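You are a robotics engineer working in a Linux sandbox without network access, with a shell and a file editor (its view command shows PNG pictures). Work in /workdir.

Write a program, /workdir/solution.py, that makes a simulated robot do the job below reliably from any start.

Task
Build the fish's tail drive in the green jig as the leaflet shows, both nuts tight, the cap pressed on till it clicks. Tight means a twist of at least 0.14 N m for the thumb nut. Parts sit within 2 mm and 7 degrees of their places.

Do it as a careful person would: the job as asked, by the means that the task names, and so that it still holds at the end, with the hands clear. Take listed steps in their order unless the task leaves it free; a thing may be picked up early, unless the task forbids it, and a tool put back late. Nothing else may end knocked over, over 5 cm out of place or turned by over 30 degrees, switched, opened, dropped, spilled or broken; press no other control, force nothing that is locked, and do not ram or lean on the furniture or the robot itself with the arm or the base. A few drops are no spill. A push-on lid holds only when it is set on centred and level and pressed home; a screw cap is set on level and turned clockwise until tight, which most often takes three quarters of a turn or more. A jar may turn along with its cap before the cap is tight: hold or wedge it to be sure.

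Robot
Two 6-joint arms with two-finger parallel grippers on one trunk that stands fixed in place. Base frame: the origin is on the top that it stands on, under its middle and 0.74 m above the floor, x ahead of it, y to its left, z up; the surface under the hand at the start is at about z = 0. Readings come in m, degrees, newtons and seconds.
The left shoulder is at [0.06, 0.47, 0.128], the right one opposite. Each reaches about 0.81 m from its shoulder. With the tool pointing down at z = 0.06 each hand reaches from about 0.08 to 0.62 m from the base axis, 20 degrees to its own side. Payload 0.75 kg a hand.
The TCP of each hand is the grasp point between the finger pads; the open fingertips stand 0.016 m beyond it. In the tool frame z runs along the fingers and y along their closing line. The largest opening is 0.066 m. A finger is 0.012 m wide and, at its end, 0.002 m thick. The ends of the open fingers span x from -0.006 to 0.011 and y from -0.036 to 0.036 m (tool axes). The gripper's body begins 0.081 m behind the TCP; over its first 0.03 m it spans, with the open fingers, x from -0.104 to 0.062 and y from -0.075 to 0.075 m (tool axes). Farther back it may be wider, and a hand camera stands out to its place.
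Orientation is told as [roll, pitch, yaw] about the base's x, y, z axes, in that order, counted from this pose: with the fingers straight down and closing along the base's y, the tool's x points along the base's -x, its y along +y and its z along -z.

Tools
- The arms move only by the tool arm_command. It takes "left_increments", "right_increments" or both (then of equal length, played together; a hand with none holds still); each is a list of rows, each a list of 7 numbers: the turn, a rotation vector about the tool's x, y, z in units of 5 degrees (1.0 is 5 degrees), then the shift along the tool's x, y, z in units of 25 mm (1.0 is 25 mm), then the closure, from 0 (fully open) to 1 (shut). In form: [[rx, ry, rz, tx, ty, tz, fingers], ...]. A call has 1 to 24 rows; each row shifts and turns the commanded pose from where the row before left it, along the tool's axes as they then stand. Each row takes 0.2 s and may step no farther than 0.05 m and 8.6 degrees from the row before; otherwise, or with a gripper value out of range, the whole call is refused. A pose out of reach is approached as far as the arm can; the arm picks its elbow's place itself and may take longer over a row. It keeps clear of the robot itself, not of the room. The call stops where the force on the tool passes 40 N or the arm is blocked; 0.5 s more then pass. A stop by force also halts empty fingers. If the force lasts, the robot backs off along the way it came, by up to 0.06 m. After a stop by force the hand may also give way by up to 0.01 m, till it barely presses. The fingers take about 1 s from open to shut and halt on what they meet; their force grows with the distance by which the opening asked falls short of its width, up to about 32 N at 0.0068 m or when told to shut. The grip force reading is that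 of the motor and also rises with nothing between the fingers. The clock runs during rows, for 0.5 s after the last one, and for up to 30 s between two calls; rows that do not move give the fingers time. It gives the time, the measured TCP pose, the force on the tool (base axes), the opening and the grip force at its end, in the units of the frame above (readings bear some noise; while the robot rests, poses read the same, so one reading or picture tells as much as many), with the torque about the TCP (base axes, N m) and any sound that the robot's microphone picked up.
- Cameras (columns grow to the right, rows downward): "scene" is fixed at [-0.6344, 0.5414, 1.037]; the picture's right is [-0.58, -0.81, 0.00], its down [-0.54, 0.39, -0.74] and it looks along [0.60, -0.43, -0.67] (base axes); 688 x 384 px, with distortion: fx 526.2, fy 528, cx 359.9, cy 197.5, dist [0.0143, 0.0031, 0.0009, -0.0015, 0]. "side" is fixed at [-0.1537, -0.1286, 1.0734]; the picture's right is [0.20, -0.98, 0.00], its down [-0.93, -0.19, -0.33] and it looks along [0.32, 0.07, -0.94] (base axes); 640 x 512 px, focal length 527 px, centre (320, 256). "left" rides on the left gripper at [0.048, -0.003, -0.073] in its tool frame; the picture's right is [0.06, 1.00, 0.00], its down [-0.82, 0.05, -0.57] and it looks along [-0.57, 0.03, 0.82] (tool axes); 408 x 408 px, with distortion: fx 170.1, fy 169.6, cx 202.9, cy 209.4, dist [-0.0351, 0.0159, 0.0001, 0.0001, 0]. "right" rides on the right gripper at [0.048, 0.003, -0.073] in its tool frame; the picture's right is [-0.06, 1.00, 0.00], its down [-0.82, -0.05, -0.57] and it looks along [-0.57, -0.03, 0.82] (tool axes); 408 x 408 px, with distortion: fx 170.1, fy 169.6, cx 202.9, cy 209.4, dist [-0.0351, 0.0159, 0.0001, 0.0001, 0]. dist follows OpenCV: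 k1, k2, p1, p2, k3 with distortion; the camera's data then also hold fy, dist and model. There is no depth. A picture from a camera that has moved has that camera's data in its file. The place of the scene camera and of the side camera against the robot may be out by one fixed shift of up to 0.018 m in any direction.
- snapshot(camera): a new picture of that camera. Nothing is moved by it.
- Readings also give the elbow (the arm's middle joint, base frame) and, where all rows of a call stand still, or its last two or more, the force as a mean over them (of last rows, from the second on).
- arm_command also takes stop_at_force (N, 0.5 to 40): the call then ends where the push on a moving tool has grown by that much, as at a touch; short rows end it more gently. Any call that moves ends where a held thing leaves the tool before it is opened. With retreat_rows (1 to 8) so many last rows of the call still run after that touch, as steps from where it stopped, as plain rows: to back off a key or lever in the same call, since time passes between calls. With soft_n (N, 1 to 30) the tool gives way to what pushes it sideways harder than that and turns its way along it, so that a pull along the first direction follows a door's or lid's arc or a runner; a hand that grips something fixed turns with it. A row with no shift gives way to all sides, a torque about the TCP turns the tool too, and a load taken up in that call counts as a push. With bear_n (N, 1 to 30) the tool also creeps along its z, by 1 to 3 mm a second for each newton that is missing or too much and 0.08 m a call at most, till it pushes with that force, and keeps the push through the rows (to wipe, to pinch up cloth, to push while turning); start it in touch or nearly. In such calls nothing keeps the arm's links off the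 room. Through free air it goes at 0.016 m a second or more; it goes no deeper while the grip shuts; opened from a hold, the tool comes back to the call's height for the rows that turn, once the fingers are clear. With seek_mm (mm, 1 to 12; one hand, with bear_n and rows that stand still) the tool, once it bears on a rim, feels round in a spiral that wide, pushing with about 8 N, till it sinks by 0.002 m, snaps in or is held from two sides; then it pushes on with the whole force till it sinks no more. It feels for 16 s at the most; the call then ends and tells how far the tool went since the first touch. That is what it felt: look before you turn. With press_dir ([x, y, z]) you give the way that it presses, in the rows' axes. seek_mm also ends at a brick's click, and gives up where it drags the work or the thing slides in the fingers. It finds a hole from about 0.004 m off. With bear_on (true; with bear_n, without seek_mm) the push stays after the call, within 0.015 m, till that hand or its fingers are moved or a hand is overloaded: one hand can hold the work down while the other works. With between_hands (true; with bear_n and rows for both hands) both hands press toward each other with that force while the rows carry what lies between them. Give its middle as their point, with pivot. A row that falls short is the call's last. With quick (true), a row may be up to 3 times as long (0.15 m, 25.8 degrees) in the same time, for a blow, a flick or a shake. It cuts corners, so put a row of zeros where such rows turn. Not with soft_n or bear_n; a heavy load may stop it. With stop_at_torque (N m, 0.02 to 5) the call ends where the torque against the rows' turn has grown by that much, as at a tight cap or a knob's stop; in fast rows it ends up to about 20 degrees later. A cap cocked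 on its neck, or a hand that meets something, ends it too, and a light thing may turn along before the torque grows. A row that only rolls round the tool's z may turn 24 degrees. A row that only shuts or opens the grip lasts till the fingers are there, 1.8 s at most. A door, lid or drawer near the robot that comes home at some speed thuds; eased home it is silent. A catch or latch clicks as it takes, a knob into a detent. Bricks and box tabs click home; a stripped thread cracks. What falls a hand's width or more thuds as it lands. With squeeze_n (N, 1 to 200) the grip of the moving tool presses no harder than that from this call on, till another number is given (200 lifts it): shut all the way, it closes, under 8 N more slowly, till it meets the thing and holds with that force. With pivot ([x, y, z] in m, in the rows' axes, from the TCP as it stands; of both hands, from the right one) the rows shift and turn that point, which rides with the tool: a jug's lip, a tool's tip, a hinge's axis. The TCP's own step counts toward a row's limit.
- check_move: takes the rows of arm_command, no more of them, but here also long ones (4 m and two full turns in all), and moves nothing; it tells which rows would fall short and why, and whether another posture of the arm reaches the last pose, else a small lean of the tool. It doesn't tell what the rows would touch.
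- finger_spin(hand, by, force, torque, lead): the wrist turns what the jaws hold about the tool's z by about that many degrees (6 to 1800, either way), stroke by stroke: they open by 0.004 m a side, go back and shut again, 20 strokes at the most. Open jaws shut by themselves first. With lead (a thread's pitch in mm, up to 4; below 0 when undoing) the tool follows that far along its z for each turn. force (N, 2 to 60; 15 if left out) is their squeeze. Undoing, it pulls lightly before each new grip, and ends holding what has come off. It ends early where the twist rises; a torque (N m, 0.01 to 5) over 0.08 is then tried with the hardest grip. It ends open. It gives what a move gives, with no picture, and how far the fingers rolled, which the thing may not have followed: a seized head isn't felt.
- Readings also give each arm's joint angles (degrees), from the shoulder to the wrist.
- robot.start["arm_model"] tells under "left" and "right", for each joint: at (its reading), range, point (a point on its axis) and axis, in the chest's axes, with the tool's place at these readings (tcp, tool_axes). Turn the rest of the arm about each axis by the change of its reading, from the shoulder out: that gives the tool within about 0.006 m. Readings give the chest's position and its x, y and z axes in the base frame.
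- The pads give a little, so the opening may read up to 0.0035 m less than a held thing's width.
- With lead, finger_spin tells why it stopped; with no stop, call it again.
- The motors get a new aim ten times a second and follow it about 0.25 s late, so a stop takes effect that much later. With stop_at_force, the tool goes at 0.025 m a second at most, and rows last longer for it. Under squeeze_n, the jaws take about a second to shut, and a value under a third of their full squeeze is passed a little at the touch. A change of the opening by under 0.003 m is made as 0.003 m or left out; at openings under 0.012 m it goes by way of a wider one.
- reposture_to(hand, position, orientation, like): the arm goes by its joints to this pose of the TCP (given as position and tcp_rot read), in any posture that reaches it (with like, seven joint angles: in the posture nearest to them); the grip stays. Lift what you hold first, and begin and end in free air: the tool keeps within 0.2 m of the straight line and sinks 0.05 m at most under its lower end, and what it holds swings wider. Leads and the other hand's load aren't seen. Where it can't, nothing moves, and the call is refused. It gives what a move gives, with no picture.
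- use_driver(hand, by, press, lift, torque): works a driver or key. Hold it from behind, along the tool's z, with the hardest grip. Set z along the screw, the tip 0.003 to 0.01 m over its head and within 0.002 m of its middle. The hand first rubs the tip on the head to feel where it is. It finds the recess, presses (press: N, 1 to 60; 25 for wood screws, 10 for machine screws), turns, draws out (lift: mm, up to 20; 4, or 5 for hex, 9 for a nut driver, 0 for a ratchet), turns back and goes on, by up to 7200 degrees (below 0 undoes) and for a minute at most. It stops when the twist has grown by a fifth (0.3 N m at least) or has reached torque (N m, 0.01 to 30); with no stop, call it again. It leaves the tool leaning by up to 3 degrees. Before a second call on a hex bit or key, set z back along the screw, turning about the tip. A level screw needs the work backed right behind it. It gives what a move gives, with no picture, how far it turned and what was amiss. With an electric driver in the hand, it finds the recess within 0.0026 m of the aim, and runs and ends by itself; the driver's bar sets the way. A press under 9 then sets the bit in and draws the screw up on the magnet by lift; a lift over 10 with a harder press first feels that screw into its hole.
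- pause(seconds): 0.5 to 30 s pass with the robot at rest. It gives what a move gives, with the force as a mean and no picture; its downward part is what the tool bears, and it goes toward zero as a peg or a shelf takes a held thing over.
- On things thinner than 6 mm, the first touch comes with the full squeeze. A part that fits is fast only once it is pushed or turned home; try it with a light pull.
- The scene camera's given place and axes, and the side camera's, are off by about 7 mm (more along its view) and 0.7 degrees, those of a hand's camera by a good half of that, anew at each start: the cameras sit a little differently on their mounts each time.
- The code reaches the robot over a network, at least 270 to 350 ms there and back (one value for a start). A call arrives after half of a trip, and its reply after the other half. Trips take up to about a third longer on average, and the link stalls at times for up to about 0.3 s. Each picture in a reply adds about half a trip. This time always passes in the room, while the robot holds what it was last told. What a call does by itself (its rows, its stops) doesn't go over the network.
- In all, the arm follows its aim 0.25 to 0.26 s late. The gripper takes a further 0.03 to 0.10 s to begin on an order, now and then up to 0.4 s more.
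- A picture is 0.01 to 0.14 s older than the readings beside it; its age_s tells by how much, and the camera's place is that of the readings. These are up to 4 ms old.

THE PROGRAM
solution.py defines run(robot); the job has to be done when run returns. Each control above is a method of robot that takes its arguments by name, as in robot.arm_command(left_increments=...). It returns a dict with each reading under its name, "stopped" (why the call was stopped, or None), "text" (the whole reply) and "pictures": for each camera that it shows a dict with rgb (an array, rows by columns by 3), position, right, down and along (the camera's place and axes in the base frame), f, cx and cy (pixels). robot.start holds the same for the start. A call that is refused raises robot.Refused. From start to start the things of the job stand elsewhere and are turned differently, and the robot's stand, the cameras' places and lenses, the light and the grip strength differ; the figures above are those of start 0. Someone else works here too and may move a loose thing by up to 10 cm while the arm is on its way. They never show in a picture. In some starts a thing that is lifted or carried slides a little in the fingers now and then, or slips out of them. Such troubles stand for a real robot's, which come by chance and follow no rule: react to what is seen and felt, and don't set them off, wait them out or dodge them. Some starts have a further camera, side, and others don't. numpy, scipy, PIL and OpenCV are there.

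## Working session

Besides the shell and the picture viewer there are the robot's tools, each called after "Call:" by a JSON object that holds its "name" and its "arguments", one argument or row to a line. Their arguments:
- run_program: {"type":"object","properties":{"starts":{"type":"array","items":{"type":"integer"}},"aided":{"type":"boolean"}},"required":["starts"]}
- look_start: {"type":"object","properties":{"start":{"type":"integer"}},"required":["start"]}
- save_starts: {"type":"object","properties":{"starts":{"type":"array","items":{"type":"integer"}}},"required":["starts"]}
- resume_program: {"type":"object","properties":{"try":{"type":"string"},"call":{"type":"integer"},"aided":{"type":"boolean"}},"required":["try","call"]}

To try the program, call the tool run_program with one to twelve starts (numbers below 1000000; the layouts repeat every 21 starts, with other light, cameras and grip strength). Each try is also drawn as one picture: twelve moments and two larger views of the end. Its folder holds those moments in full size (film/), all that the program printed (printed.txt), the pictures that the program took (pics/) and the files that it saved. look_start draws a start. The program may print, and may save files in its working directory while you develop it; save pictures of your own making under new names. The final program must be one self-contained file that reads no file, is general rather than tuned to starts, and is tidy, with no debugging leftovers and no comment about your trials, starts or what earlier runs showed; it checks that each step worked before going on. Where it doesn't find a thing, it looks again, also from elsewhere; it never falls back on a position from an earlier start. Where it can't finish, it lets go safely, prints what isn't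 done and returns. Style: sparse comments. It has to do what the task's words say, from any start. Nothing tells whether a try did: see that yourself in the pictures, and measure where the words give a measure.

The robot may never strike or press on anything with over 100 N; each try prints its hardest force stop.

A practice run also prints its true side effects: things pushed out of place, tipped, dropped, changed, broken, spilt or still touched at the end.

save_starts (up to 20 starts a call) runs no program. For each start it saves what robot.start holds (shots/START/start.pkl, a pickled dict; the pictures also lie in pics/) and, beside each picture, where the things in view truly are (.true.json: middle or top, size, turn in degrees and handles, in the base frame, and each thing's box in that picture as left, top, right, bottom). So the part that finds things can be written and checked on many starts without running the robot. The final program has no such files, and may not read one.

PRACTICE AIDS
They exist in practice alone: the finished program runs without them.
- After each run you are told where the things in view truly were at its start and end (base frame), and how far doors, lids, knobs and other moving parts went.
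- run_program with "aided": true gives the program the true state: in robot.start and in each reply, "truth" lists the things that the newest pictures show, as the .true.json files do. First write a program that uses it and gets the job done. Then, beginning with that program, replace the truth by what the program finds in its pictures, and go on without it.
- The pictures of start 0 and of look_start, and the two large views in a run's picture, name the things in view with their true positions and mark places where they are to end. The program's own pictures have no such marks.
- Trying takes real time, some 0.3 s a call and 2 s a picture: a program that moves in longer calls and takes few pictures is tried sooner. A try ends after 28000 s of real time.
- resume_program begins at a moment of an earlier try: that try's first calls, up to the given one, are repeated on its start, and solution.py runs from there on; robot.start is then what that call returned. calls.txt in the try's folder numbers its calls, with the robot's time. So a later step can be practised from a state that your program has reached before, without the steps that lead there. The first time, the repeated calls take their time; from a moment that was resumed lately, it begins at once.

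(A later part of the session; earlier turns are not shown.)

View /workdir/v/a.jpg

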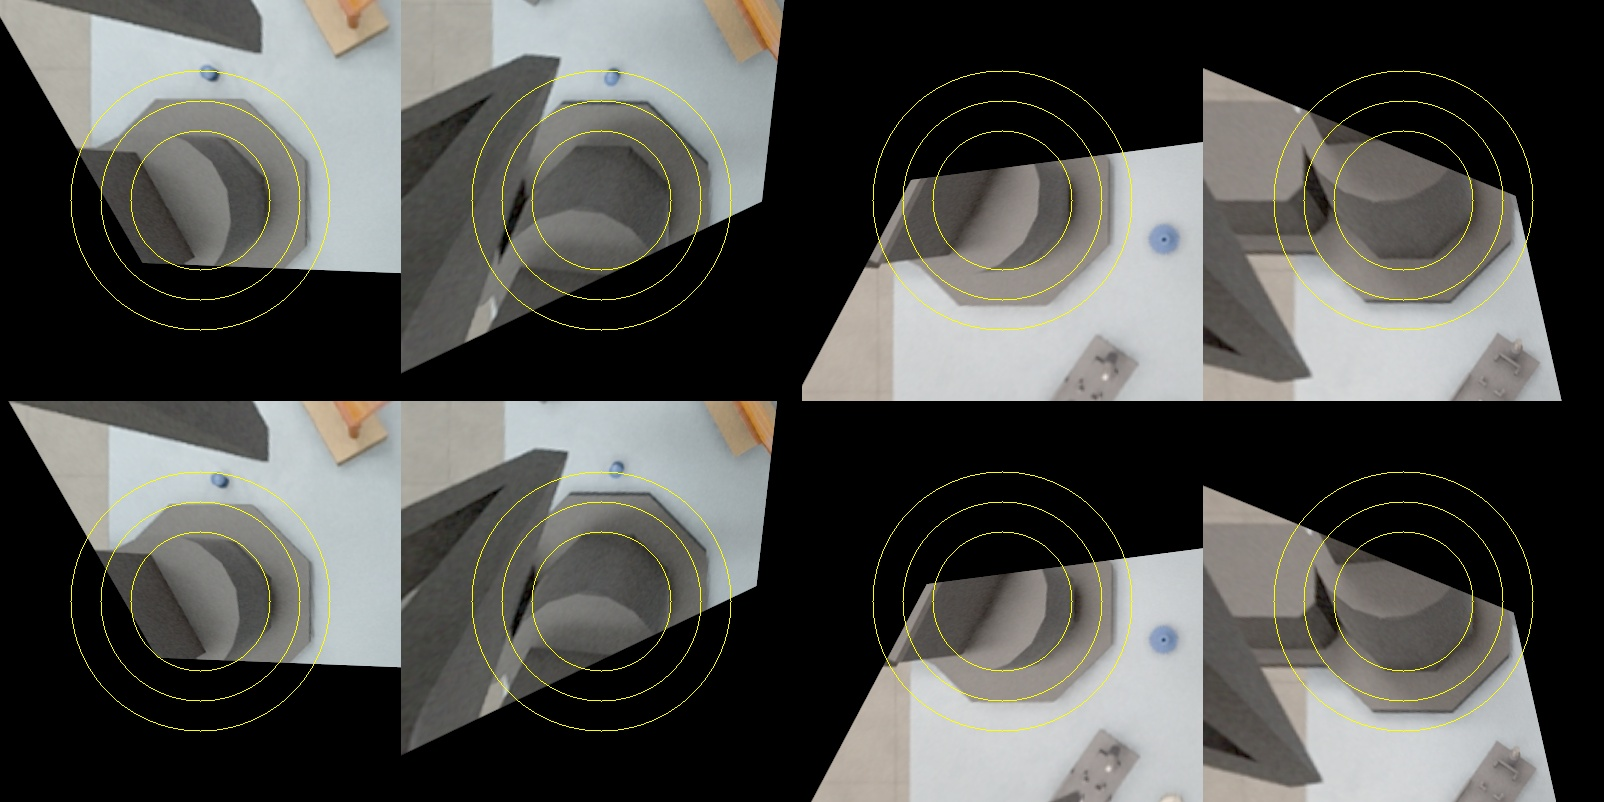

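```bash
cd /workdir; ls; wc -l src/*.py dev/*.py; cat src/a_geom.py src/b_mesh.py src/c_parts.py
```

```text
dev
pics
runs
shots
solution.py
src
start0
tab.py
v
    84 src/a_geom.py
   107 src/b_mesh.py
   182 src/c_parts.py
   245 src/d_fit.py
   136 src/e_search.py
    76 src/f_chain.py
   169 src/g_arm.py
   196 src/h_sight.py
   136 src/i_space.py
   104 src/j_survey.py
    18 dev/an1.py
    12 dev/an2.py
    16 dev/an3.py
     9 dev/an4.py
    10 dev/an5.py
    17 dev/an6.py
    32 dev/b1.py
    16 dev/b2.py
    16 dev/b3.py
    49 dev/bundle.py
    17 dev/c1.py
    40 dev/c2.py
     9 dev/crops.py
    46 dev/data.py
    29 dev/data2.py
   147 dev/exp1.py
    15 dev/f2.py
    12 dev/f3.py
     8 dev/f_chassis.py
    11 dev/f_jig.py
    16 dev/f_small.py
    12 dev/g1.py
   197 dev/g_arm_old.py
    53 dev/harness.py
     8 dev/k1.py
    11 dev/k2.py
    17 dev/k3.py
    31 dev/kin.py
    19 dev/lib.py
   108 dev/models0.py
    10 dev/mos.py
    17 dev/p1.py
     9 dev/p2.py
    17 dev/p3.py
     8 dev/p4.py
    25 dev/p5.py
    26 dev/p6.py
     4 dev/p7.py
    10 dev/parts0.py
    14 dev/plot.py
    27 dev/s035.py
    54 dev/shape.py
    18 dev/sheet.py
    15 dev/sv.py
    11 dev/t1.py
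    13 dev/t10.py
     7 dev/t11.py
    11 dev/t2.py
     4 dev/t3.py
    31 dev/t4.py
    22 dev/t5.py
    14 dev/t6.py
    27 dev/t7.py
    13 dev/t8.py
    18 dev/t9.py
    34 dev/x0.py
  2895 total
"""Builds the fish's tail drive in the green jig.

Every part is located by fitting a rendered model to pictures of the hand cameras. The same
fits calibrate the arms, and tell after each step whether the part has gone home.
"""
import copy

import cv2
import numpy as np
from scipy import sparse
from scipy.linalg import block_diag
from scipy.spatial.transform import Rotation

MM = 0.001
DEG = np.pi / 180
DOWN = np.diag([-1.0, 1.0, -1.0])
UP = np.array([0.0, 0.0, 1.0])


# ---------------------------------------------------------------- geometry

def turn(v):
    return cv2.Rodrigues(np.asarray(v, float))[0]


def turn_vector(R):
    return Rotation.from_matrix(R).as_rotvec()


def spin(angle):
    return turn([0, 0, angle])


def pose(R=None, p=(0, 0, 0)):
    T = np.eye(4)
    if R is not None:
        T[:3, :3] = R
    T[:3, 3] = p
    return T


def shift(x=0.0, y=0.0, z=0.0):
    return pose(None, (x, y, z))


def flat(x, y, z, yaw):
    return pose(spin(yaw), (x, y, z))


def inv(T):
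    return pose(T[:3, :3].T, -T[:3, :3].T @ T[:3, 3])


def twist(v):
    return pose(turn(v[3:6]), v[:3])


def untwist(T):
    return np.r_[T[:3, 3], turn_vector(T[:3, :3])]


def apply(T, points):
    return np.asarray(points, float) @ T[:3, :3].T + T[:3, 3]


def yaw_of(T):
    return np.arctan2(T[1, 0] - T[0, 1], T[0, 0] + T[1, 1])


def tilt_of(T):
    return np.arccos(np.clip(T[2, 2], -1, 1))


def wrap(angle, period=2 * np.pi):
    return (angle + period / 2) % period - period / 2


def norm(v):
    return float(np.linalg.norm(v))


def jacobian(function, x, step=1e-6):
    base = function(x)
    return base, np.stack([(function(x + step * e) - base) / step for e in np.eye(len(x))], -1)


# ---------------------------------------------------------------- meshes (sizes in mm)

class Mesh:
    """Quads, each with shading terms whose colours are fitted to the picture."""

    def __init__(self, paint):
        self.paint = paint
        self.faces, self.terms, self.paints = [], [], []

    def quad(self, group, corners, smooth=False):
        v = np.array(corners, float)
        n = np.cross(v[2] - v[0], v[3] - v[1])
        if norm(n) < 1e-9:
            return
        n /= norm(n)
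        if smooth and abs(n[2]) < 0.95:
            terms = {(group, 'side'): 1.0, (group, 'x'): n[0], (group, 'y'): n[1]}
        else:
            terms = {(group, *np.round(n * 1.4).astype(int).tolist()): 1.0}
        self.faces.append(v * MM)
        self.terms.append(terms)
        self.paints.append(self.paint)

    def band(self, group, lower, upper, smooth=False):
        for i in range(len(lower)):
            j = (i + 1) % len(lower)
            self.quad(group, [lower[i], lower[j], upper[j], upper[i]], smooth)

    def lid(self, group, loop):
        for i in range(1, len(loop) - 1, 2):
            self.quad(group, [loop[0], loop[i], loop[i + 1], loop[min(i + 2, len(loop) - 1)]])

    def loft(self, group, loops, smooth=False):
        for lower, upper in zip(loops, loops[1:]):
            self.band(group, lower, upper, smooth)
        self.lid(group, loops[-1])
        self.lid(group, loops[0][::-1])

    def box(self, group, x0, x1, y0, y1, z0, z1):
        (x0, x1), (y0, y1) = sorted((x0, x1)), sorted((y0, y1))
        outline = [(x0, y0), (x1, y0), (x1, y1), (x0, y1)]
        self.loft(group, [lift(outline, z0), lift(outline, z1)])

    def lathe(self, group, x, y, profile, n=16):
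        self.loft(group, [lift(circle(r, n, x, y), z) for r, z in profile], True)

    def ring(self, group, outer, inner, z0, z1, smooth=True, walls=True):
        if walls:
            self.band(group, lift(outer, z0), lift(outer, z1), smooth)
        self.band(group, lift(outer, z1), lift(inner, z1))
        self.band(group + ' bore', lift(inner, z1), lift(inner, z0), smooth)
        self.band(group, lift(inner, z0), lift(outer, z0))

    def pierced(self, group, length, width, height, holes):
        """A bar along x; each hole is (x, outline about that x)."""
        rim = [(-length / 2, -width / 2), (length / 2, -width / 2), (length / 2, width / 2), (-length / 2, width / 2)]
        self.band(group, lift(rim, 0), lift(rim, height))
        cuts = [-length / 2]
        for x, outline in holes:
            half = np.abs(outline).max() + 0.5
            cell = outline / np.abs(outline).max(1)[:, None] * [half, width / 2]
            self.ring(group, cell + [x, 0], outline + [x, 0], 0, height, len(outline) > 4, False)
            cuts += [x - half, x + half]
        cuts.append(length / 2)
        for x0, x1 in zip(cuts[::2], cuts[1::2]):
            self.quad(group, lift([(x0, -width / 2), (x1, -width / 2), (x1, width / 2), (x0, width / 2)], height))

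    def finish(self):
        self.faces, self.paints = np.array(self.faces), np.array(self.paints)
        self.keys = list(dict.fromkeys(k for terms in self.terms for k in terms))
        self.shading = np.array([[terms.get(k, 0.0) for k in self.keys] for terms in self.terms], np.float32)
        _, first, group = np.unique(self.shading, axis=0, return_index=True, return_inverse=True)
        self.alike = first[group.ravel()]
        corners = self.faces.reshape(-1, 3)
        self.low, self.high = corners.min(0), corners.max(0)
        self.points = np.unique(corners.round(4), axis=0)
        pitch = np.clip(norm(self.high - self.low) / 25, 3 * MM, 15 * MM)
        cloud = [self.points]
        for a, b, c, d in self.faces:
            u, v = (np.linspace(0, 1, int(max(norm(p - q), norm(r - s)) / pitch) + 2)[:, None]
                    for p, q, r, s in ((a, b, d, c), (a, d, b, c)))
            cloud.append(((a + u * (b - a)) * (1 - v[:, None]) + (d + u * (c - d)) * v[:, None]).reshape(-1, 3))
        cloud = np.concatenate(cloud)
        self.cloud = cloud[np.unique(np.round(cloud / pitch), axis=0, return_index=True)[1]]
        return self


def lift(outline, z):
    return np.c_[np.asarray(outline, float), np.full(len(outline), float(z))]


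def circle(r, n, x=0.0, y=0.0):
    a = np.arange(n) * 2 * np.pi / n
    r = r / np.cos(np.pi / n) ** (2 / 3)
    return np.c_[x + r * np.cos(a), y + r * np.sin(a)]


def toothed(root, tip, teeth, first=0, count=None):
    steps = np.arange(first, first + (count or teeth))[:, None] + [-0.32, -0.15, 0.15, 0.32]
    a = steps.ravel() * 2 * np.pi / teeth
    return np.tile([root, tip, tip, root], len(steps))[:, None] * np.c_[np.cos(a), np.sin(a)]


def shrunk(outline, r):
    return r * outline / np.linalg.norm(outline, axis=1)[:, None]


def finger_mesh(side):
    # height, front edge, back edge, inner face, outer face
    levels = [(-84.1, 15.4, -24.6, 10.1, 25.0), (-59.4, 19.4, -18.7, 7.55, 25.0), (-57.2, 24.4, -23.7, 7.3, 25.0),
              (-54.1, 26.7, -25.9, 7.0, 25.6), (-50.6, 27.5, -25.9, 6.63, 25.5), (-47.0, 27.3, -24.7, 6.27, 24.9),
              (-43.5, 23.4, -23.3, 5.9, 24.3), (-38.9, 19.1, -21.5, 5.44, 25.95), (15.8, 8.42, -1.57, -0.18, 1.59)]
    loops = [lift([(front, side * inner), (front, side * outer), (back, side * outer), (back, side * inner)][::side], z)
             for z, front, back, inner, outer in levels]
    m = Mesh('black')
    for i, (lower, upper) in enumerate(zip(loops, loops[1:])):
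        for k in range(4):
            m.quad('inner' if k == 3 else f'rim {i}', [lower[k], lower[(k + 1) % 4], upper[(k + 1) % 4], upper[k]])
    m.lid('tip', loops[-1])
    return m.finish()


def jig_mesh():
    m = Mesh('green')
    m.box('plate', -91.6, 91.6, -37.85, 37.85, 0.5, 10)
    for s in (-1, 1):
        m.box(f'wall {s}', s * 80.9, s * 86.65, -32.65, 32.65, 10, 15.4)
        for k in (-1, 1):
            m.box(f'wall {s}', s * 50.3, s * 80.9, k * 26.9, k * 32.65, 10, 15.4)
        m.box(f'tab {s}', s * 91.6, s * 113.7, -12.1, 12.1, 0.5, 4.6)
    m.paint = 'none'
    for s in (-1, 1):
        m.lathe(f'screw {s}', s * 103.9, 0, [(4.6, 4.6), (4.6, 7.3)])
    return m.finish()


def pin(r, z0, z1):
    return [(r, z0), (r, z1 - 0.7), (r - 0.6, z1)]


def chassis_mesh():
    m = Mesh('grey')
    m.box('plate', -80, 80, -26.05, 26.05, 0, 4)
    for k in (-1, 1):
        m.box(f'rail {k}', -29.5, 29.5, k * 26.05, k * 23.1, 4, 12.3)
        m.lathe(f'post {k}', k * 71.1, 0, [(5.5, 4), (5.5, 28.9)])
        m.lathe('stop', 47.4, k * 8.4, [(1.8, 4), (1.8, 24)], 12)
        m.box('side', -61.1, -55.2, k * 10.8, k * 13.2, 4, 10.5)
        m.box('side', -36.4, -30.5, k * 10.8, k * 13.2, 4, 10.5)
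        m.box('front', -30.5, -28.1, k * 4.8, k * 13.2, 4, 11)
    m.box('back', -63.5, -61.1, -13.2, 13.2, 4, 12)
    for x, foot, top in ((-12.5, 4, 15.6), (7.5, 11, 23.6), (34.5, 18.3, 28.6)):
        if foot > 4:
            m.lathe(f'boss {x}', x, 0, [(4.2, 4), (4.2, foot)])
        m.lathe(f'pin {x}', x, 0, pin(2, foot, top), 12)
    m.paint = 'steel'
    for k in (-1, 1):
        m.lathe(f'stud {k}', k * 71.1, 0, pin(2.8, 28.9, 46.9))
    return m.finish()


def motor_mesh():
    def along(outline, *ends):
        return [np.c_[np.full(len(outline), x), outline[:, 0], outline[:, 1] + 7.5] for x in ends]

    def can(r, half):
        a = np.arcsin(half / r) * np.linspace(-1, 1, 4)
        side = r * np.c_[np.cos(a), np.sin(a)]
        return np.r_[side, -side]

    m = Mesh('red')
    m.loft('end', along(can(9.75, 7.3), -19.25, -15.3))
    m.paint = 'steel'
    m.loft('can', along(can(9.95, 7.5), -15.3, 9.5))
    m.loft('shaft', along(circle(1, 6), 9.5, 13.5))
    m.paint = 'brass'
    m.loft('pinion', along(circle(3.08, 10), 13.5, 19))
    return m.finish()


def gear_mesh(paint, teeth, pitch, top):
    m = Mesh(paint)
    outline = toothed(pitch - 1.05, pitch + 1, teeth)
    roots = np.stack([outline[0::4], outline[3::4]], 1).reshape(-1, 2)
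    m.band('teeth', lift(outline, 0), lift(outline, 4.1))
    for k in range(0, len(outline), 4):
        m.quad('wheel', lift(outline[k:k + 4], 4.1))
    m.band('wheel', lift(roots, 4.1), lift(shrunk(roots, 4), 4.1))
    m.lid('wheel', lift(circle(pitch - 1, 16), 0)[::-1])
    m.ring('pinion', circle(5.25, 16), circle(2.15, 16), 4.1, top)
    return m.finish()


def sector_mesh():
    m = Mesh('red')
    outline, apex = -toothed(21.05, 22.9, 360 / 8.15, -4, 9), (5.7, 0)
    loop = np.r_[outline, [apex]]
    m.band('teeth', lift(loop, 0), lift(loop, 3.8))
    for k in range(0, len(outline), 4):
        m.quad('sector', lift(outline[k:k + 4], 3.8))
        m.quad('sector', lift([apex, outline[k], outline[k + 3], outline[min(k + 4, len(outline) - 1)]], 3.8))
    m.lathe('hub', 0, 0, [(6.33, 0), (6.33, 17.8)])
    m.box('tail', 0, 16.8, -2.9, 2.9, 0, 3.75)
    m.box('square', -3.97, 3.97, -3.97, 3.97, 17.8, 24.5)
    m.lathe('peg', 0, 0, pin(2.35, 24.5, 33.7), 12)
    return m.finish()


def bridge_mesh():
    m = Mesh('black')
    m.pierced('bar', 159.8, 23.95, 5.8, [(-71.1, circle(3.3, 16)), (34.5, circle(7.05, 16)), (71.1, circle(3.3, 16))])
    return m.finish()


def rest_mesh():
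    m = Mesh('wood')
    for k in (-1, 1):
        m.box(f'foot {k}', k * 57.3, k * 47.7, -24.8, 24.8, 0, 12)
    m.box('spine', -47.7, 47.7, -8, 8, 0, 11)
    return m.finish()


def nut_mesh():
    m = Mesh('brass')
    m.lathe('collar', 0, 0, [(8.4, 0), (8.4, 4.3)])
    m.band('knurl', lift(circle(10.55, 24), 4.3), lift(circle(10.55, 24), 15.8), True)
    m.band('top', lift(circle(10.55, 24), 15.8), lift(circle(4.1, 24), 15.8))
    m.paint = 'none'
    m.band('sink', lift(circle(4.1, 24), 15.8), lift(circle(3.25, 24), 14.9), True)
    m.band('bore', lift(circle(3.25, 24), 14.9), lift(circle(3.25, 24), 0), True)
    return m.finish()


def arm_mesh():
    m = Mesh('white')
    m.pierced('bar', 90, 16.3, 8.5, [(0, 4.05 * np.array([(1, 1), (-1, 1), (-1, -1), (1, -1.0)]))])
    for k in (-1, 1):
        m.lathe(f'peg {k}', k * 37, 0, pin(2.15, 8.5, 22.5), 12)
    return m.finish()


def cap_mesh():
    m = Mesh('blue')
    m.lathe('cap', 0, 0, [(7, 0), (7, 11.3), (5.5, 12.6)], 24)
    return m.finish()


def stand_mesh():
    m = Mesh('wood')
    m.box('block', -54.8, 54.8, -29.8, 29.8, 0, 12)
    m.paint = 'none'
    for k in (-1, 1):
        m.lathe('pin', k * 37, 0, [(1.8, 12), (1.8, 24)], 8)
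    return m.finish()


def fin_mesh():
    def upright(outline, y):
        return np.array([(x, y, z) for x, z in outline])

    m = Mesh('orange')
    section = [(-5.9, 20), (5.9, 20), (5.9, 29.7), (4.5, 31.1), (-4.5, 31.1), (-5.9, 29.7)]
    m.loft('bar', [np.array([(x, y, z) for y, z in section]) for x in (-43.2, 43.2)])
    foot, tip, knee = (43, 31.1), (99.4, 162.6), (47.4, 142.6)
    half = [(0, 31.1), foot, tip, knee, (0, 133.5)]
    for k in (-1, 1):
        m.lathe(f'socket {k}', k * 37, 0, [(5.5, 0), (5.5, 20)])
        m.loft(f'rib {k}', [lift(circle(1.45, 4, k * x, 0), z) for x, z in (foot, tip)])
        outline = np.array(half) * [k, 1]
        for side in (-1, 1):
            for piece in ([0, 1, 3, 4], [1, 2, 3, 3]):
                m.quad('sail', upright(outline[piece], -0.5 * side)[::side * k])
        for edge in (outline[2:4], outline[3:5]):
            m.quad('rim', np.r_[upright(edge, 0.5), upright(edge[::-1], -0.5)][::k])
    return m.finish()


def leaflet_mesh():
    m = Mesh('white')
    m.loft('card', [np.array([(x, -96, 0), (x, 96, 0), (x, 1, 265), (x, -1, 265)]) for x in (-210, 210)])
    return m.finish()


FINGERS = [finger_mesh(1), finger_mesh(-1)]
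MESH = dict(jig=jig_mesh(), chassis=chassis_mesh(), motor=motor_mesh(), crown=gear_mesh('white', 28, 13.05, 15.9),
            middle=gear_mesh('blue', 32, 15, 15.1), sector=sector_mesh(), bridge=bridge_mesh(), rest=rest_mesh(),
            nut=nut_mesh(), arm=arm_mesh(), cap=cap_mesh(), stand=stand_mesh(), fin=fin_mesh(), leaflet=leaflet_mesh())
```

```bash
cd /workdir; cat src/d_fit.py src/e_search.py
```

```text
# ---------------------------------------------------------------- rendering and model fitting

class View:
    """An undistorted picture."""

    def __init__(self, picture, blur=0.7):
        self.f, self.cx, self.cy = (float(picture[k]) for k in ('f', 'cx', 'cy'))
        rgb = np.asarray(picture['rgb'])[:, :, :3].astype(np.float32)
        self.h, self.w = rgb.shape[:2]
        ideal = np.array([[self.f, 0, self.cx], [0, self.f, self.cy], [0, 0, 1]])
        real = ideal.copy()
        real[1, 1] = picture.get('fy', self.f)
        maps = cv2.initUndistortRectifyMap(real, np.asarray(picture.get('dist', np.zeros(5)), float), None,
                                           ideal, (self.w, self.h), cv2.CV_32FC1)
        self.rgb = cv2.remap(rgb, *maps, cv2.INTER_CUBIC, borderMode=cv2.BORDER_REPLICATE)
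        axes = np.array([picture['right'], picture['down'], picture['along']], float).T
        u, _, vt = np.linalg.svd(axes)
        self.given = pose(u @ vt, picture['position'])
        self.blur, self.maps = blur, {}

    def project(self, points):
        points = np.asarray(points, float)
        return points[..., :2] / np.maximum(points[..., 2:], 1e-3) * self.f + [self.cx, self.cy]

    def ray(self, u, v):
        return np.array([(u - self.cx) / self.f, (v - self.cy) / self.f, 1.0])

    def window(self, points, margin):
        points = points[points[:, 2] > 0.01]
        if not len(points):
            return None
        uv = self.project(points)
        x0, y0 = np.maximum(np.floor(uv.min(0) - margin), 0).astype(int)
        x1, y1 = np.minimum(np.ceil(uv.max(0) + margin), [self.w, self.h]).astype(int)
        return (x0, y0, x1 - x0, y1 - y0) if min(x1 - x0, y1 - y0) > 4 else None


def spread(counts):
    owner = np.repeat(np.arange(len(counts)), counts)
    return owner, np.arange(len(owner)) - np.repeat(np.cumsum(counts) - counts, counts)


def raster(view, quads, window, fine):
    """Index of the nearest quad (0 for none, else index + 1) and inverse depth, at `fine` samples a pixel."""
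    w, h = int(window[2] * fine), int(window[3] * fine)
    step = 1 / (fine * view.f)
    x0 = (window[0] - 0.5 - view.cx) / view.f + step / 2
    y0 = (window[1] - 0.5 - view.cy) / view.f + step / 2
    normal = np.cross(quads[:, 2] - quads[:, 0], quads[:, 3] - quads[:, 1])
    offset = (normal * quads[:, 0]).sum(1)
    shown = np.flatnonzero((offset < -1e-13) & (quads[:, :, 2].max(1) > 0.005))
    q, plane = quads[shown], normal[shown] / offset[shown, None]
    rows = (q[:, :, 1] / np.maximum(q[:, :, 2], 1e-6) - y0) / step
    behind = q[:, :, 2].min(1) < 0.001
    top = np.where(behind, 0, np.ceil(rows.min(1)).clip(0, h)).astype(int)
    end = np.where(behind, h, (np.floor(rows.max(1)) + 1).clip(0, h)).astype(int)
    face, row = spread(np.maximum(end - top, 0))
    row += top[face]
    y = y0 + row * step
    edges = np.cross(np.roll(q, -1, 1), q)[face]
    a, rest = edges[:, :, 0], edges[:, :, 1] * y[:, None] + edges[:, :, 2]
    a = np.where(np.abs(a) < 1e-20, 1e-20, a)
    bound = np.where(np.abs(edges).sum(2) > 0, (-rest / a - x0) / step, -1.0)
    left = np.ceil(np.where(a > 0, bound, -1).max(1)).clip(0, w).astype(int)
    right = (np.floor(np.where(a < 0, bound, w).min(1)) + 1).clip(0, w).astype(int)
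    counts = np.maximum(right - left, 0)
    run = np.arange(counts.sum()) - np.repeat(np.cumsum(counts) - counts, counts)
    near = plane[face, 0] * (x0 + left * step) + plane[face, 1] * y + plane[face, 2]
    start = (np.clip(near * 2 ** 24, 0, 2 ** 40).astype(np.int64) << 14) + shown[face] + 1
    slope = np.clip(plane[face, 0] * step * 2 ** 24, -2 ** 30, 2 ** 30).astype(np.int64) << 14
    buffer = np.zeros(w * h, np.int64)
    np.maximum.at(buffer, np.repeat(row * w + left, counts) + run,
                  np.repeat(start, counts) + np.repeat(slope, counts) * run)
    buffer = buffer.reshape(h, w)
    return (buffer & 0x3FFF).astype(np.int32), (buffer >> 14).astype(np.float32) / 2 ** 24


def smooth(image, sigma):
    if sigma < 0.2:
        return image
    return cv2.GaussianBlur(image, (0, 0), sigma, borderType=cv2.BORDER_REPLICATE).reshape(image.shape)


class Match:
    """Compares the edges of rendered bodies, each a (mesh, pose in the camera), with a picture."""

    def __init__(self, view, bodies, window, scale=1, fine=3):
        self.view, self.bodies, self.scale, self.fine = view, bodies, scale, fine
        x0, y0 = window[:2]
        self.w, self.h = w, h = max(window[2] // scale, 1), max(window[3] // scale, 1)
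        self.window = (x0, y0, w * scale, h * scale)
        quads = np.concatenate([apply(T, mesh.faces) for mesh, T in bodies])
        index, self.nearness = raster(view, quads, self.window, fine / scale + 1e-9)
        starts = np.cumsum([1] + [len(mesh.faces) for mesh, _ in bodies])
        self.alike = np.concatenate([[0]] + [mesh.alike + k for (mesh, _), k in zip(bodies, starts)]).astype(np.int32)
        self.index = self.alike[index]
        self.owner = np.r_[-1, np.repeat(np.arange(len(bodies)), [len(mesh.faces) for mesh, _ in bodies])]
        self.shading = sparse.block_diag([np.zeros((1, 1))] + [m.shading for m, _ in bodies], 'csr', np.float32)
        self.picture = cv2.resize(view.rgb[y0:y0 + h * scale, x0:x0 + w * scale], (w, h),
                                  interpolation=cv2.INTER_AREA)
        self.sigma = np.hypot(view.blur / scale, 0.5)
        self.edges = self.find_edges()
        marks = np.zeros(h * w, np.uint8)
        for edge in self.edges:
            marks[edge[0]] = 1
        self.used = np.flatnonzero(cv2.dilate(marks.reshape(h, w), np.ones((5, 5), np.uint8)))
        self.solve_colours()

    def find_edges(self):
        found = []
        for axis, (dy, dx) in enumerate(((0, 1), (1, 0))):
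            rows, cols = self.index.shape
            y, x = np.nonzero(self.index[:rows - dy, :cols - dx] != self.index[dy:, dx:])
            a, b = self.index[y, x], self.index[y + dy, x + dx]
            na, nb = self.nearness[y, x], self.nearness[y + dy, x + dx]
            owner = self.owner[np.where(na > nb, a, b)]
            u = (x + 0.5 + dx / 2) * self.scale / self.fine + self.window[0] - 0.5
            v = (y + 0.5 + dy / 2) * self.scale / self.fine + self.window[1] - 0.5
            cell = y // self.fine * self.w + x // self.fine
            across = (x + dx) // self.fine + (y + dy) // self.fine * self.w
            found.append((cell, across, a, b, owner, (u - self.view.cx) / self.view.f,
                          (v - self.view.cy) / self.view.f, np.maximum(na, nb), axis))
        return found

    def band_pass(self, image, sigma):
        low = smooth(image, sigma)
        return (low - smooth(low, 1.6)).reshape(self.w * self.h, -1)[self.used]

    def coverage(self):
        n = self.fine
        by_pixel = self.index.reshape(self.h, n, self.w, n).transpose(0, 2, 1, 3).ravel()
        return sparse.csr_matrix((np.full(len(by_pixel), 1 / n ** 2, np.float32), by_pixel,
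                                  np.arange(0, len(by_pixel) + 1, n * n)), (self.w * self.h, len(self.owner)))

    def solve_colours(self):
        self.seen = self.band_pass(self.picture, 0.5)
        self.colours = np.zeros((len(self.owner), 3), np.float32)
        self.error, self.weight, self.noise = self.seen, np.ones(len(self.used), np.float32), 1.0
        self.cover = self.coverage()
        terms = (self.cover @ self.shading).tocsc()
        present = np.flatnonzero(np.diff(terms.indptr))
        if not len(present) or len(self.used) < 20:
            return
        basis = self.band_pass(terms[:, present].toarray(order='C').reshape(self.h, self.w, -1), self.sigma)
        for _ in range(3):
            weighted = basis.T * self.weight
            solution = np.linalg.solve(weighted @ basis + 0.01 * np.eye(len(present)), weighted @ self.seen)
            self.error = self.seen - basis @ solution.astype(np.float32)
            power = (self.error ** 2).mean(1)
            self.noise = max(float(np.sqrt(np.median(power))) * 1.3, 0.15)
            local = np.zeros(self.h * self.w, np.float32)
            local[self.used] = power
            local = smooth(local.reshape(self.h, self.w), 1.2).ravel()[self.used]
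            self.weight = 1 / (1 + local / (2 * self.noise) ** 2)
        self.colours = (self.shading[:, present] @ solution).astype(np.float32)

    def slopes(self, body):
        """Change of the band-passed rendering with a twist of that body in the camera frame."""
        total = np.zeros((self.h * self.w, 18), np.float32)
        for cell, across, a, b, owner, x, y, near, axis in self.edges:
            k = np.flatnonzero(owner == body)
            x, y, near, zero = x[k], y[k], near[k], np.zeros(len(k))
            flow = ([near, zero, -x * near, -x * y, 1 + x * x, -y] if axis == 0 else
                    [zero, near, -y * near, -1 - y * y, x * y, x])
            jump = (self.colours[a[k]] - self.colours[b[k]]) * (self.view.f / self.scale / self.fine / 2)
            change = (jump[:, :, None] * np.stack(flow, 1)[:, None, :]).reshape(-1, 18).astype(np.float32)
            both = sparse.csc_matrix((np.ones(2 * len(k), np.float32), np.c_[cell[k], across[k]].ravel(),
                                      np.arange(0, 2 * len(k) + 1, 2)), (self.h * self.w, len(k)))
            total += both @ change
        return self.band_pass(total.reshape(self.h, self.w, 18), self.sigma).reshape(-1, 6)

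    def mask(self, body):
        return (self.cover @ (self.owner == body).astype(np.float32)).reshape(self.h, self.w)

    def gain(self):
        """Edge energy that the rendering explains."""
        return float((self.seen ** 2).sum() - (self.error ** 2).sum())

    def share(self, body):
        """Part of the edge energy along that body's edges that the rendering explains."""
        near = np.zeros(self.h * self.w, np.float32)
        for edge in self.edges:
            near[edge[0][edge[4] == body]] = 1
        near = cv2.dilate(near.reshape(self.h, self.w), np.ones((3, 3), np.uint8)).ravel()[self.used]
        return float(1 - (near @ (self.error ** 2).sum(1) + 1) / (near @ (self.seen ** 2).sum(1) + 1))


class Shot:
    """A view, the meshes in it, and their poses in the camera as a function of the unknowns."""

    def __init__(self, view, meshes, poses, framed=(0,), limit=None):
        self.view, self.meshes, self.poses, self.framed, self.limit = view, meshes, poses, framed, limit

    def match(self, x, scale=1, window=None):
        placed = self.poses(x)
        window = window or self.frame(x, scale)
        if window is None:
            return None
        fine = 4 if window[2] * window[3] < 12000 * scale ** 2 else 3
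        return Match(self.view, list(zip(self.meshes, placed)), window, scale, fine)

    def frame(self, x, scale=1):
        placed = self.poses(x)
        points = np.concatenate([apply(placed[i], self.meshes[i].points) for i in self.framed])
        window = self.view.window(points, 5 * scale + 2)
        if window and self.limit:
            x0, y0 = np.maximum(window[:2], self.limit[:2])
            x1, y1 = np.minimum(np.add(window[:2], window[2:]), np.add(self.limit[:2], self.limit[2:]))
            window = (x0, y0, x1 - x0, y1 - y0) if min(x1 - x0, y1 - y0) > 4 else None
        return window

    def equations(self, x, scale):
        self.last = match = self.match(x, scale)
        if match is None or len(match.used) < 20:
            return 0.0, 0.0
        placed = self.poses(x)
        moved = [self.poses(x + 1e-6 * e) for e in np.eye(len(x))]
        J = np.zeros((3 * len(match.used), len(x)), np.float32)
        for body, T in enumerate(placed):
            D = np.array([m[body] @ inv(T) - np.eye(4) for m in moved]) / 1e-6
            chain = np.stack([D[:, 0, 3], D[:, 1, 3], D[:, 2, 3], D[:, 2, 1], D[:, 0, 2], D[:, 1, 0]])
            if np.abs(chain).max() > 1e-4:
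                J += match.slopes(body) @ chain.astype(np.float32)
        # Neighbouring pixels and the three colours are far from independent.
        weighted = J.T * (np.repeat(match.weight, 3) / (match.noise ** 2 * 40))
        return (weighted @ J).astype(float), (weighted @ match.error.ravel()).astype(float)


def fit(shots, sigma, start=None, scales=(2, 1), rounds=8):
    """Gauss-Newton for unknowns with a prior of zero and the given spread; gives them and their information."""
    sigma = np.asarray(sigma, float)
    prior = np.diag(sigma ** -2.0) if sigma.ndim == 1 else np.linalg.inv(sigma)
    x = np.zeros(len(sigma)) if start is None else np.array(start, float)
    H = np.zeros_like(prior)
    for scale in scales:
        for _ in range(rounds):
            parts = [shot.equations(x, scale) for shot in shots]
            H = sum(p[0] for p in parts) + np.zeros_like(prior)
            step = np.linalg.solve(H + prior, sum(p[1] for p in parts) - prior @ x)
            x = x + 1.2 * step
            if step @ (H + prior) @ step < (0.5 if scale == scales[-1] else 3.0):
                break
    return x, H


# ---------------------------------------------------------------- search by colour

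# Limits of warmth, greenness and lightness against the table; each rises over its first and falls over its last pair.
PAINTS = {
    'green': ((-0.3, -0.2, 0.25, 0.4), (0.08, 0.2, 8, 9), (-9, -8, 8, 9)),
    'grey': ((0.04, 0.1, 0.26, 0.36), (-0.14, -0.1, 0.02, 0.05), (-2.0, -1.6, -0.15, 0.0)),
    'black': ((-0.2, -0.1, 0.3, 0.45), (-0.15, -0.1, 0.06, 0.1), (-9, -8, -0.75, -0.4)),
    'white': ((0.1, 0.2, 0.4, 0.5), (-0.08, -0.05, 0.06, 0.09), (-0.9, -0.45, 8, 9)),
    'steel': ((0.02, 0.08, 0.35, 0.5), (-0.14, -0.1, 0.04, 0.08), (-1.6, -1.2, 8, 9)),
    'red': ((0.2, 0.45, 8, 9), (-9, -8, -0.22, -0.1), (-9, -8, 8, 9)),
    'blue': ((-9, -8, -0.35, -0.12), (-9, -8, 0.03, 0.08), (-9, -8, 8, 9)),
    'brass': ((0.25, 0.55, 8, 9), (0.06, 0.14, 8, 9), (-9, -8, 8, 9)),
    'wood': ((0.3, 0.5, 1.0, 1.25), (-0.07, -0.02, 0.09, 0.14), (-9, -8, 8, 9)),
    'orange': ((0.65, 0.95, 8, 9), (-0.3, -0.22, 8, 9), (-9, -8, 8, 9)),
}
GLOSSY = ('steel', 'brass', 'orange')


def tones(rgb):
    r, g, b = np.moveaxis(np.log(np.maximum(rgb, 0) + 8), -1, 0)
    return np.stack([r - b, g - (r + b) / 2, g], -1)


def table_tone(views):
    """The commonest pale tone on the working area."""
    samples = []
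    for view in views:
        v, u = np.mgrid[4:view.h:4, 4:view.w:4].reshape(2, -1)
        rays = np.c_[(u - view.cx) / view.f, (v - view.cy) / view.f, np.ones(len(u))] @ view.pose[:3, :3].T
        spot = view.pose[:3, 3] - rays * view.pose[2, 3] / np.minimum(rays[:, 2:], -1e-3)
        tone = tones(smooth(view.rgb, 1.5)[v, u])
        samples.append(tone[(np.abs(spot[:, 0] - 0.18) < 0.18) & (np.abs(spot[:, 1]) < 0.42)
                            & (tone[:, 2] > 4.1) & (tone[:, 0] < 0.12) & (np.abs(tone[:, 1] - 0.03) < 0.08)])
    samples = np.concatenate(samples)
    middle = np.median(samples, 0)
    for _ in range(3):
        middle = np.median(samples[np.abs(samples[:, 0] - middle[0]) < 0.04], 0)
    return middle


def paint_map(view, paint):
    if paint not in view.maps:
        tone = tones(smooth(view.rgb, 0.6)) - view.table
        found = np.prod([np.interp(tone[..., i], limits, (0, 1, 1, 0)) for i, limits in enumerate(PAINTS[paint])], 0)
        if paint in GLOSSY:
            found = np.maximum(found, (view.rgb[..., 0] > 238) & (tone[..., 2] > 0.2))
        view.maps[paint] = found.astype(np.float32)
    return view.maps[paint]


class Plan:
    """A view turned to look straight down, so that a level at the given height is true to scale."""

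    def __init__(self, view, centre, height, reach, step):
        self.step, self.height, self.size = step, height, int(2 * reach / step) + 1
        self.corner = np.array([centre[0] - reach, centre[1] + reach])
        eye = view.pose[:3, 3]
        self.camera = inv(pose(np.diag([1.0, -1.0, -1.0]), eye))
        self.f = (eye[2] - height) / step
        self.cx, self.cy = (eye[0] - self.corner[0]) / step, (self.corner[1] - eye[1]) / step
        v, u = np.mgrid[:self.size, :self.size]
        local = apply(inv(view.pose), self.place(u, v))
        self.lookup = np.where(local[..., 2:] > 0.01, view.project(local), -9).clip(-9, 9999).astype(np.float32)
        self.view, self.maps = view, {}
        self.valid = self.warp(view.free)

    def place(self, u, v):
        return np.stack([self.corner[0] + u * self.step, self.corner[1] - v * self.step, 0 * u + self.height], -1)

    def warp(self, image):
        return cv2.remap(image, self.lookup, None, cv2.INTER_LINEAR)

    def paint(self, paint):
        if paint not in self.maps:
            self.maps[paint] = self.warp(paint_map(self.view, paint) * self.view.free)
        return self.maps[paint]

    def score(self, mesh, T, reach):
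        """Best likeness of the mesh's coloured outline when slid by up to reach, and the pose there."""
        local = apply(self.camera @ T, mesh.points)
        uv = local[:, :2] / np.maximum(local[:, 2:], 0.02) * self.f + [self.cx, self.cy]
        n = int(reach / self.step) + 1
        (x0, y0), (x1, y1) = np.maximum(uv.min(0) - 4, n).astype(int), np.minimum(uv.max(0) + 5, self.size - n).astype(int)
        if min(x1 - x0, y1 - y0) < 4:
            return -1.0, T
        index, _ = raster(self, apply(self.camera @ T, mesh.faces), (x0, y0, x1 - x0, y1 - y0), 1)
        cut = np.s_[y0 - n:y1 + n, x0 - n:x1 + n]
        total = weights = 0
        for paint in np.unique(mesh.paints):
            inside = np.r_[False, mesh.paints == paint][index].astype(np.float32)
            if paint not in PAINTS or inside.sum() < 3:
                continue
            around = cv2.dilate(inside, np.ones((7, 7), np.uint8)) - inside
            (a, seen_a), (b, seen_b) = ([cv2.matchTemplate(image[cut], mask, cv2.TM_CCORR) / (mask.sum() + 1e-3)
                                         for image in (self.paint(paint), self.valid)] for mask in (inside, around))
            weight = inside.sum() ** 0.25
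            total = total + weight * (a / np.maximum(seen_a, 0.7) - b / np.maximum(seen_b, 0.3))
            weights += weight
        if not weights:
            return -1.0, T
        _, best, _, (u, v) = cv2.minMaxLoc(total / weights)
        return best, shift((u - n) * self.step, (n - v) * self.step) @ T


def search(view, mesh, guess, reach, sweep):
    """Slides the mesh within reach and turns it within the sweep; gives (score, pose) of its best few places."""
    size = norm(mesh.high[:2] - mesh.low[:2])
    step = max(size / 70, 0.6 * norm(view.pose[:3, 3] - guess[:3, 3]) / view.f)
    points = apply(guess, mesh.points)
    height = np.median(points[:, 2]) if size < 0.06 else points[:, 2].min() + 0.005
    eye = view.pose[:3, 3]
    shadow = eye + (points - eye) * (eye[2] - height) / np.maximum(eye[2] - points[:, 2:], 0.03)
    span = min(np.linalg.norm(shadow[:, :2] - guess[:2, 3], axis=1).max() * 1.3, 0.35)
    plan = Plan(view, guess[:2, 3], height, span + 2 * reach + 8 * step, step)
    count = int(np.ceil(sweep / (12 * DEG)))
    turns = (np.arange(count) - (count - 1) / 2) * sweep / count if count else [0.0]
    tried = sorted((plan.score(mesh, guess @ flat(0, 0, 0, a), reach) for a in turns), key=lambda t: -t[0])
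    found = []
    for score, T in tried:
        if len(found) < 2 and all(abs(wrap(yaw_of(T) - yaw_of(other))) > 40 * DEG for _, other in found):
            for angle in (6 * DEG, 3 * DEG, 1.5 * DEG) if count else (0.0,):
                score, T = max((plan.score(mesh, T @ flat(0, 0, 0, a), 4 * step) for a in {0.0, angle, -angle}),
                               key=lambda t: t[0])
            found.append((score, T))
    return sorted(found, key=lambda t: -t[0])


def painted(view, meshes):
    """The view reduced to the meshes' paints; fits to it converge from far off."""
    plain = copy.copy(view)
    plain.rgb = np.zeros_like(view.rgb)
    for i, paint in enumerate(sorted({p for mesh in meshes for p in mesh.paints.tolist()} & set(PAINTS))):
        plain.rgb[..., i % 3] += 100 * paint_map(view, paint) * view.free
    return plain
```

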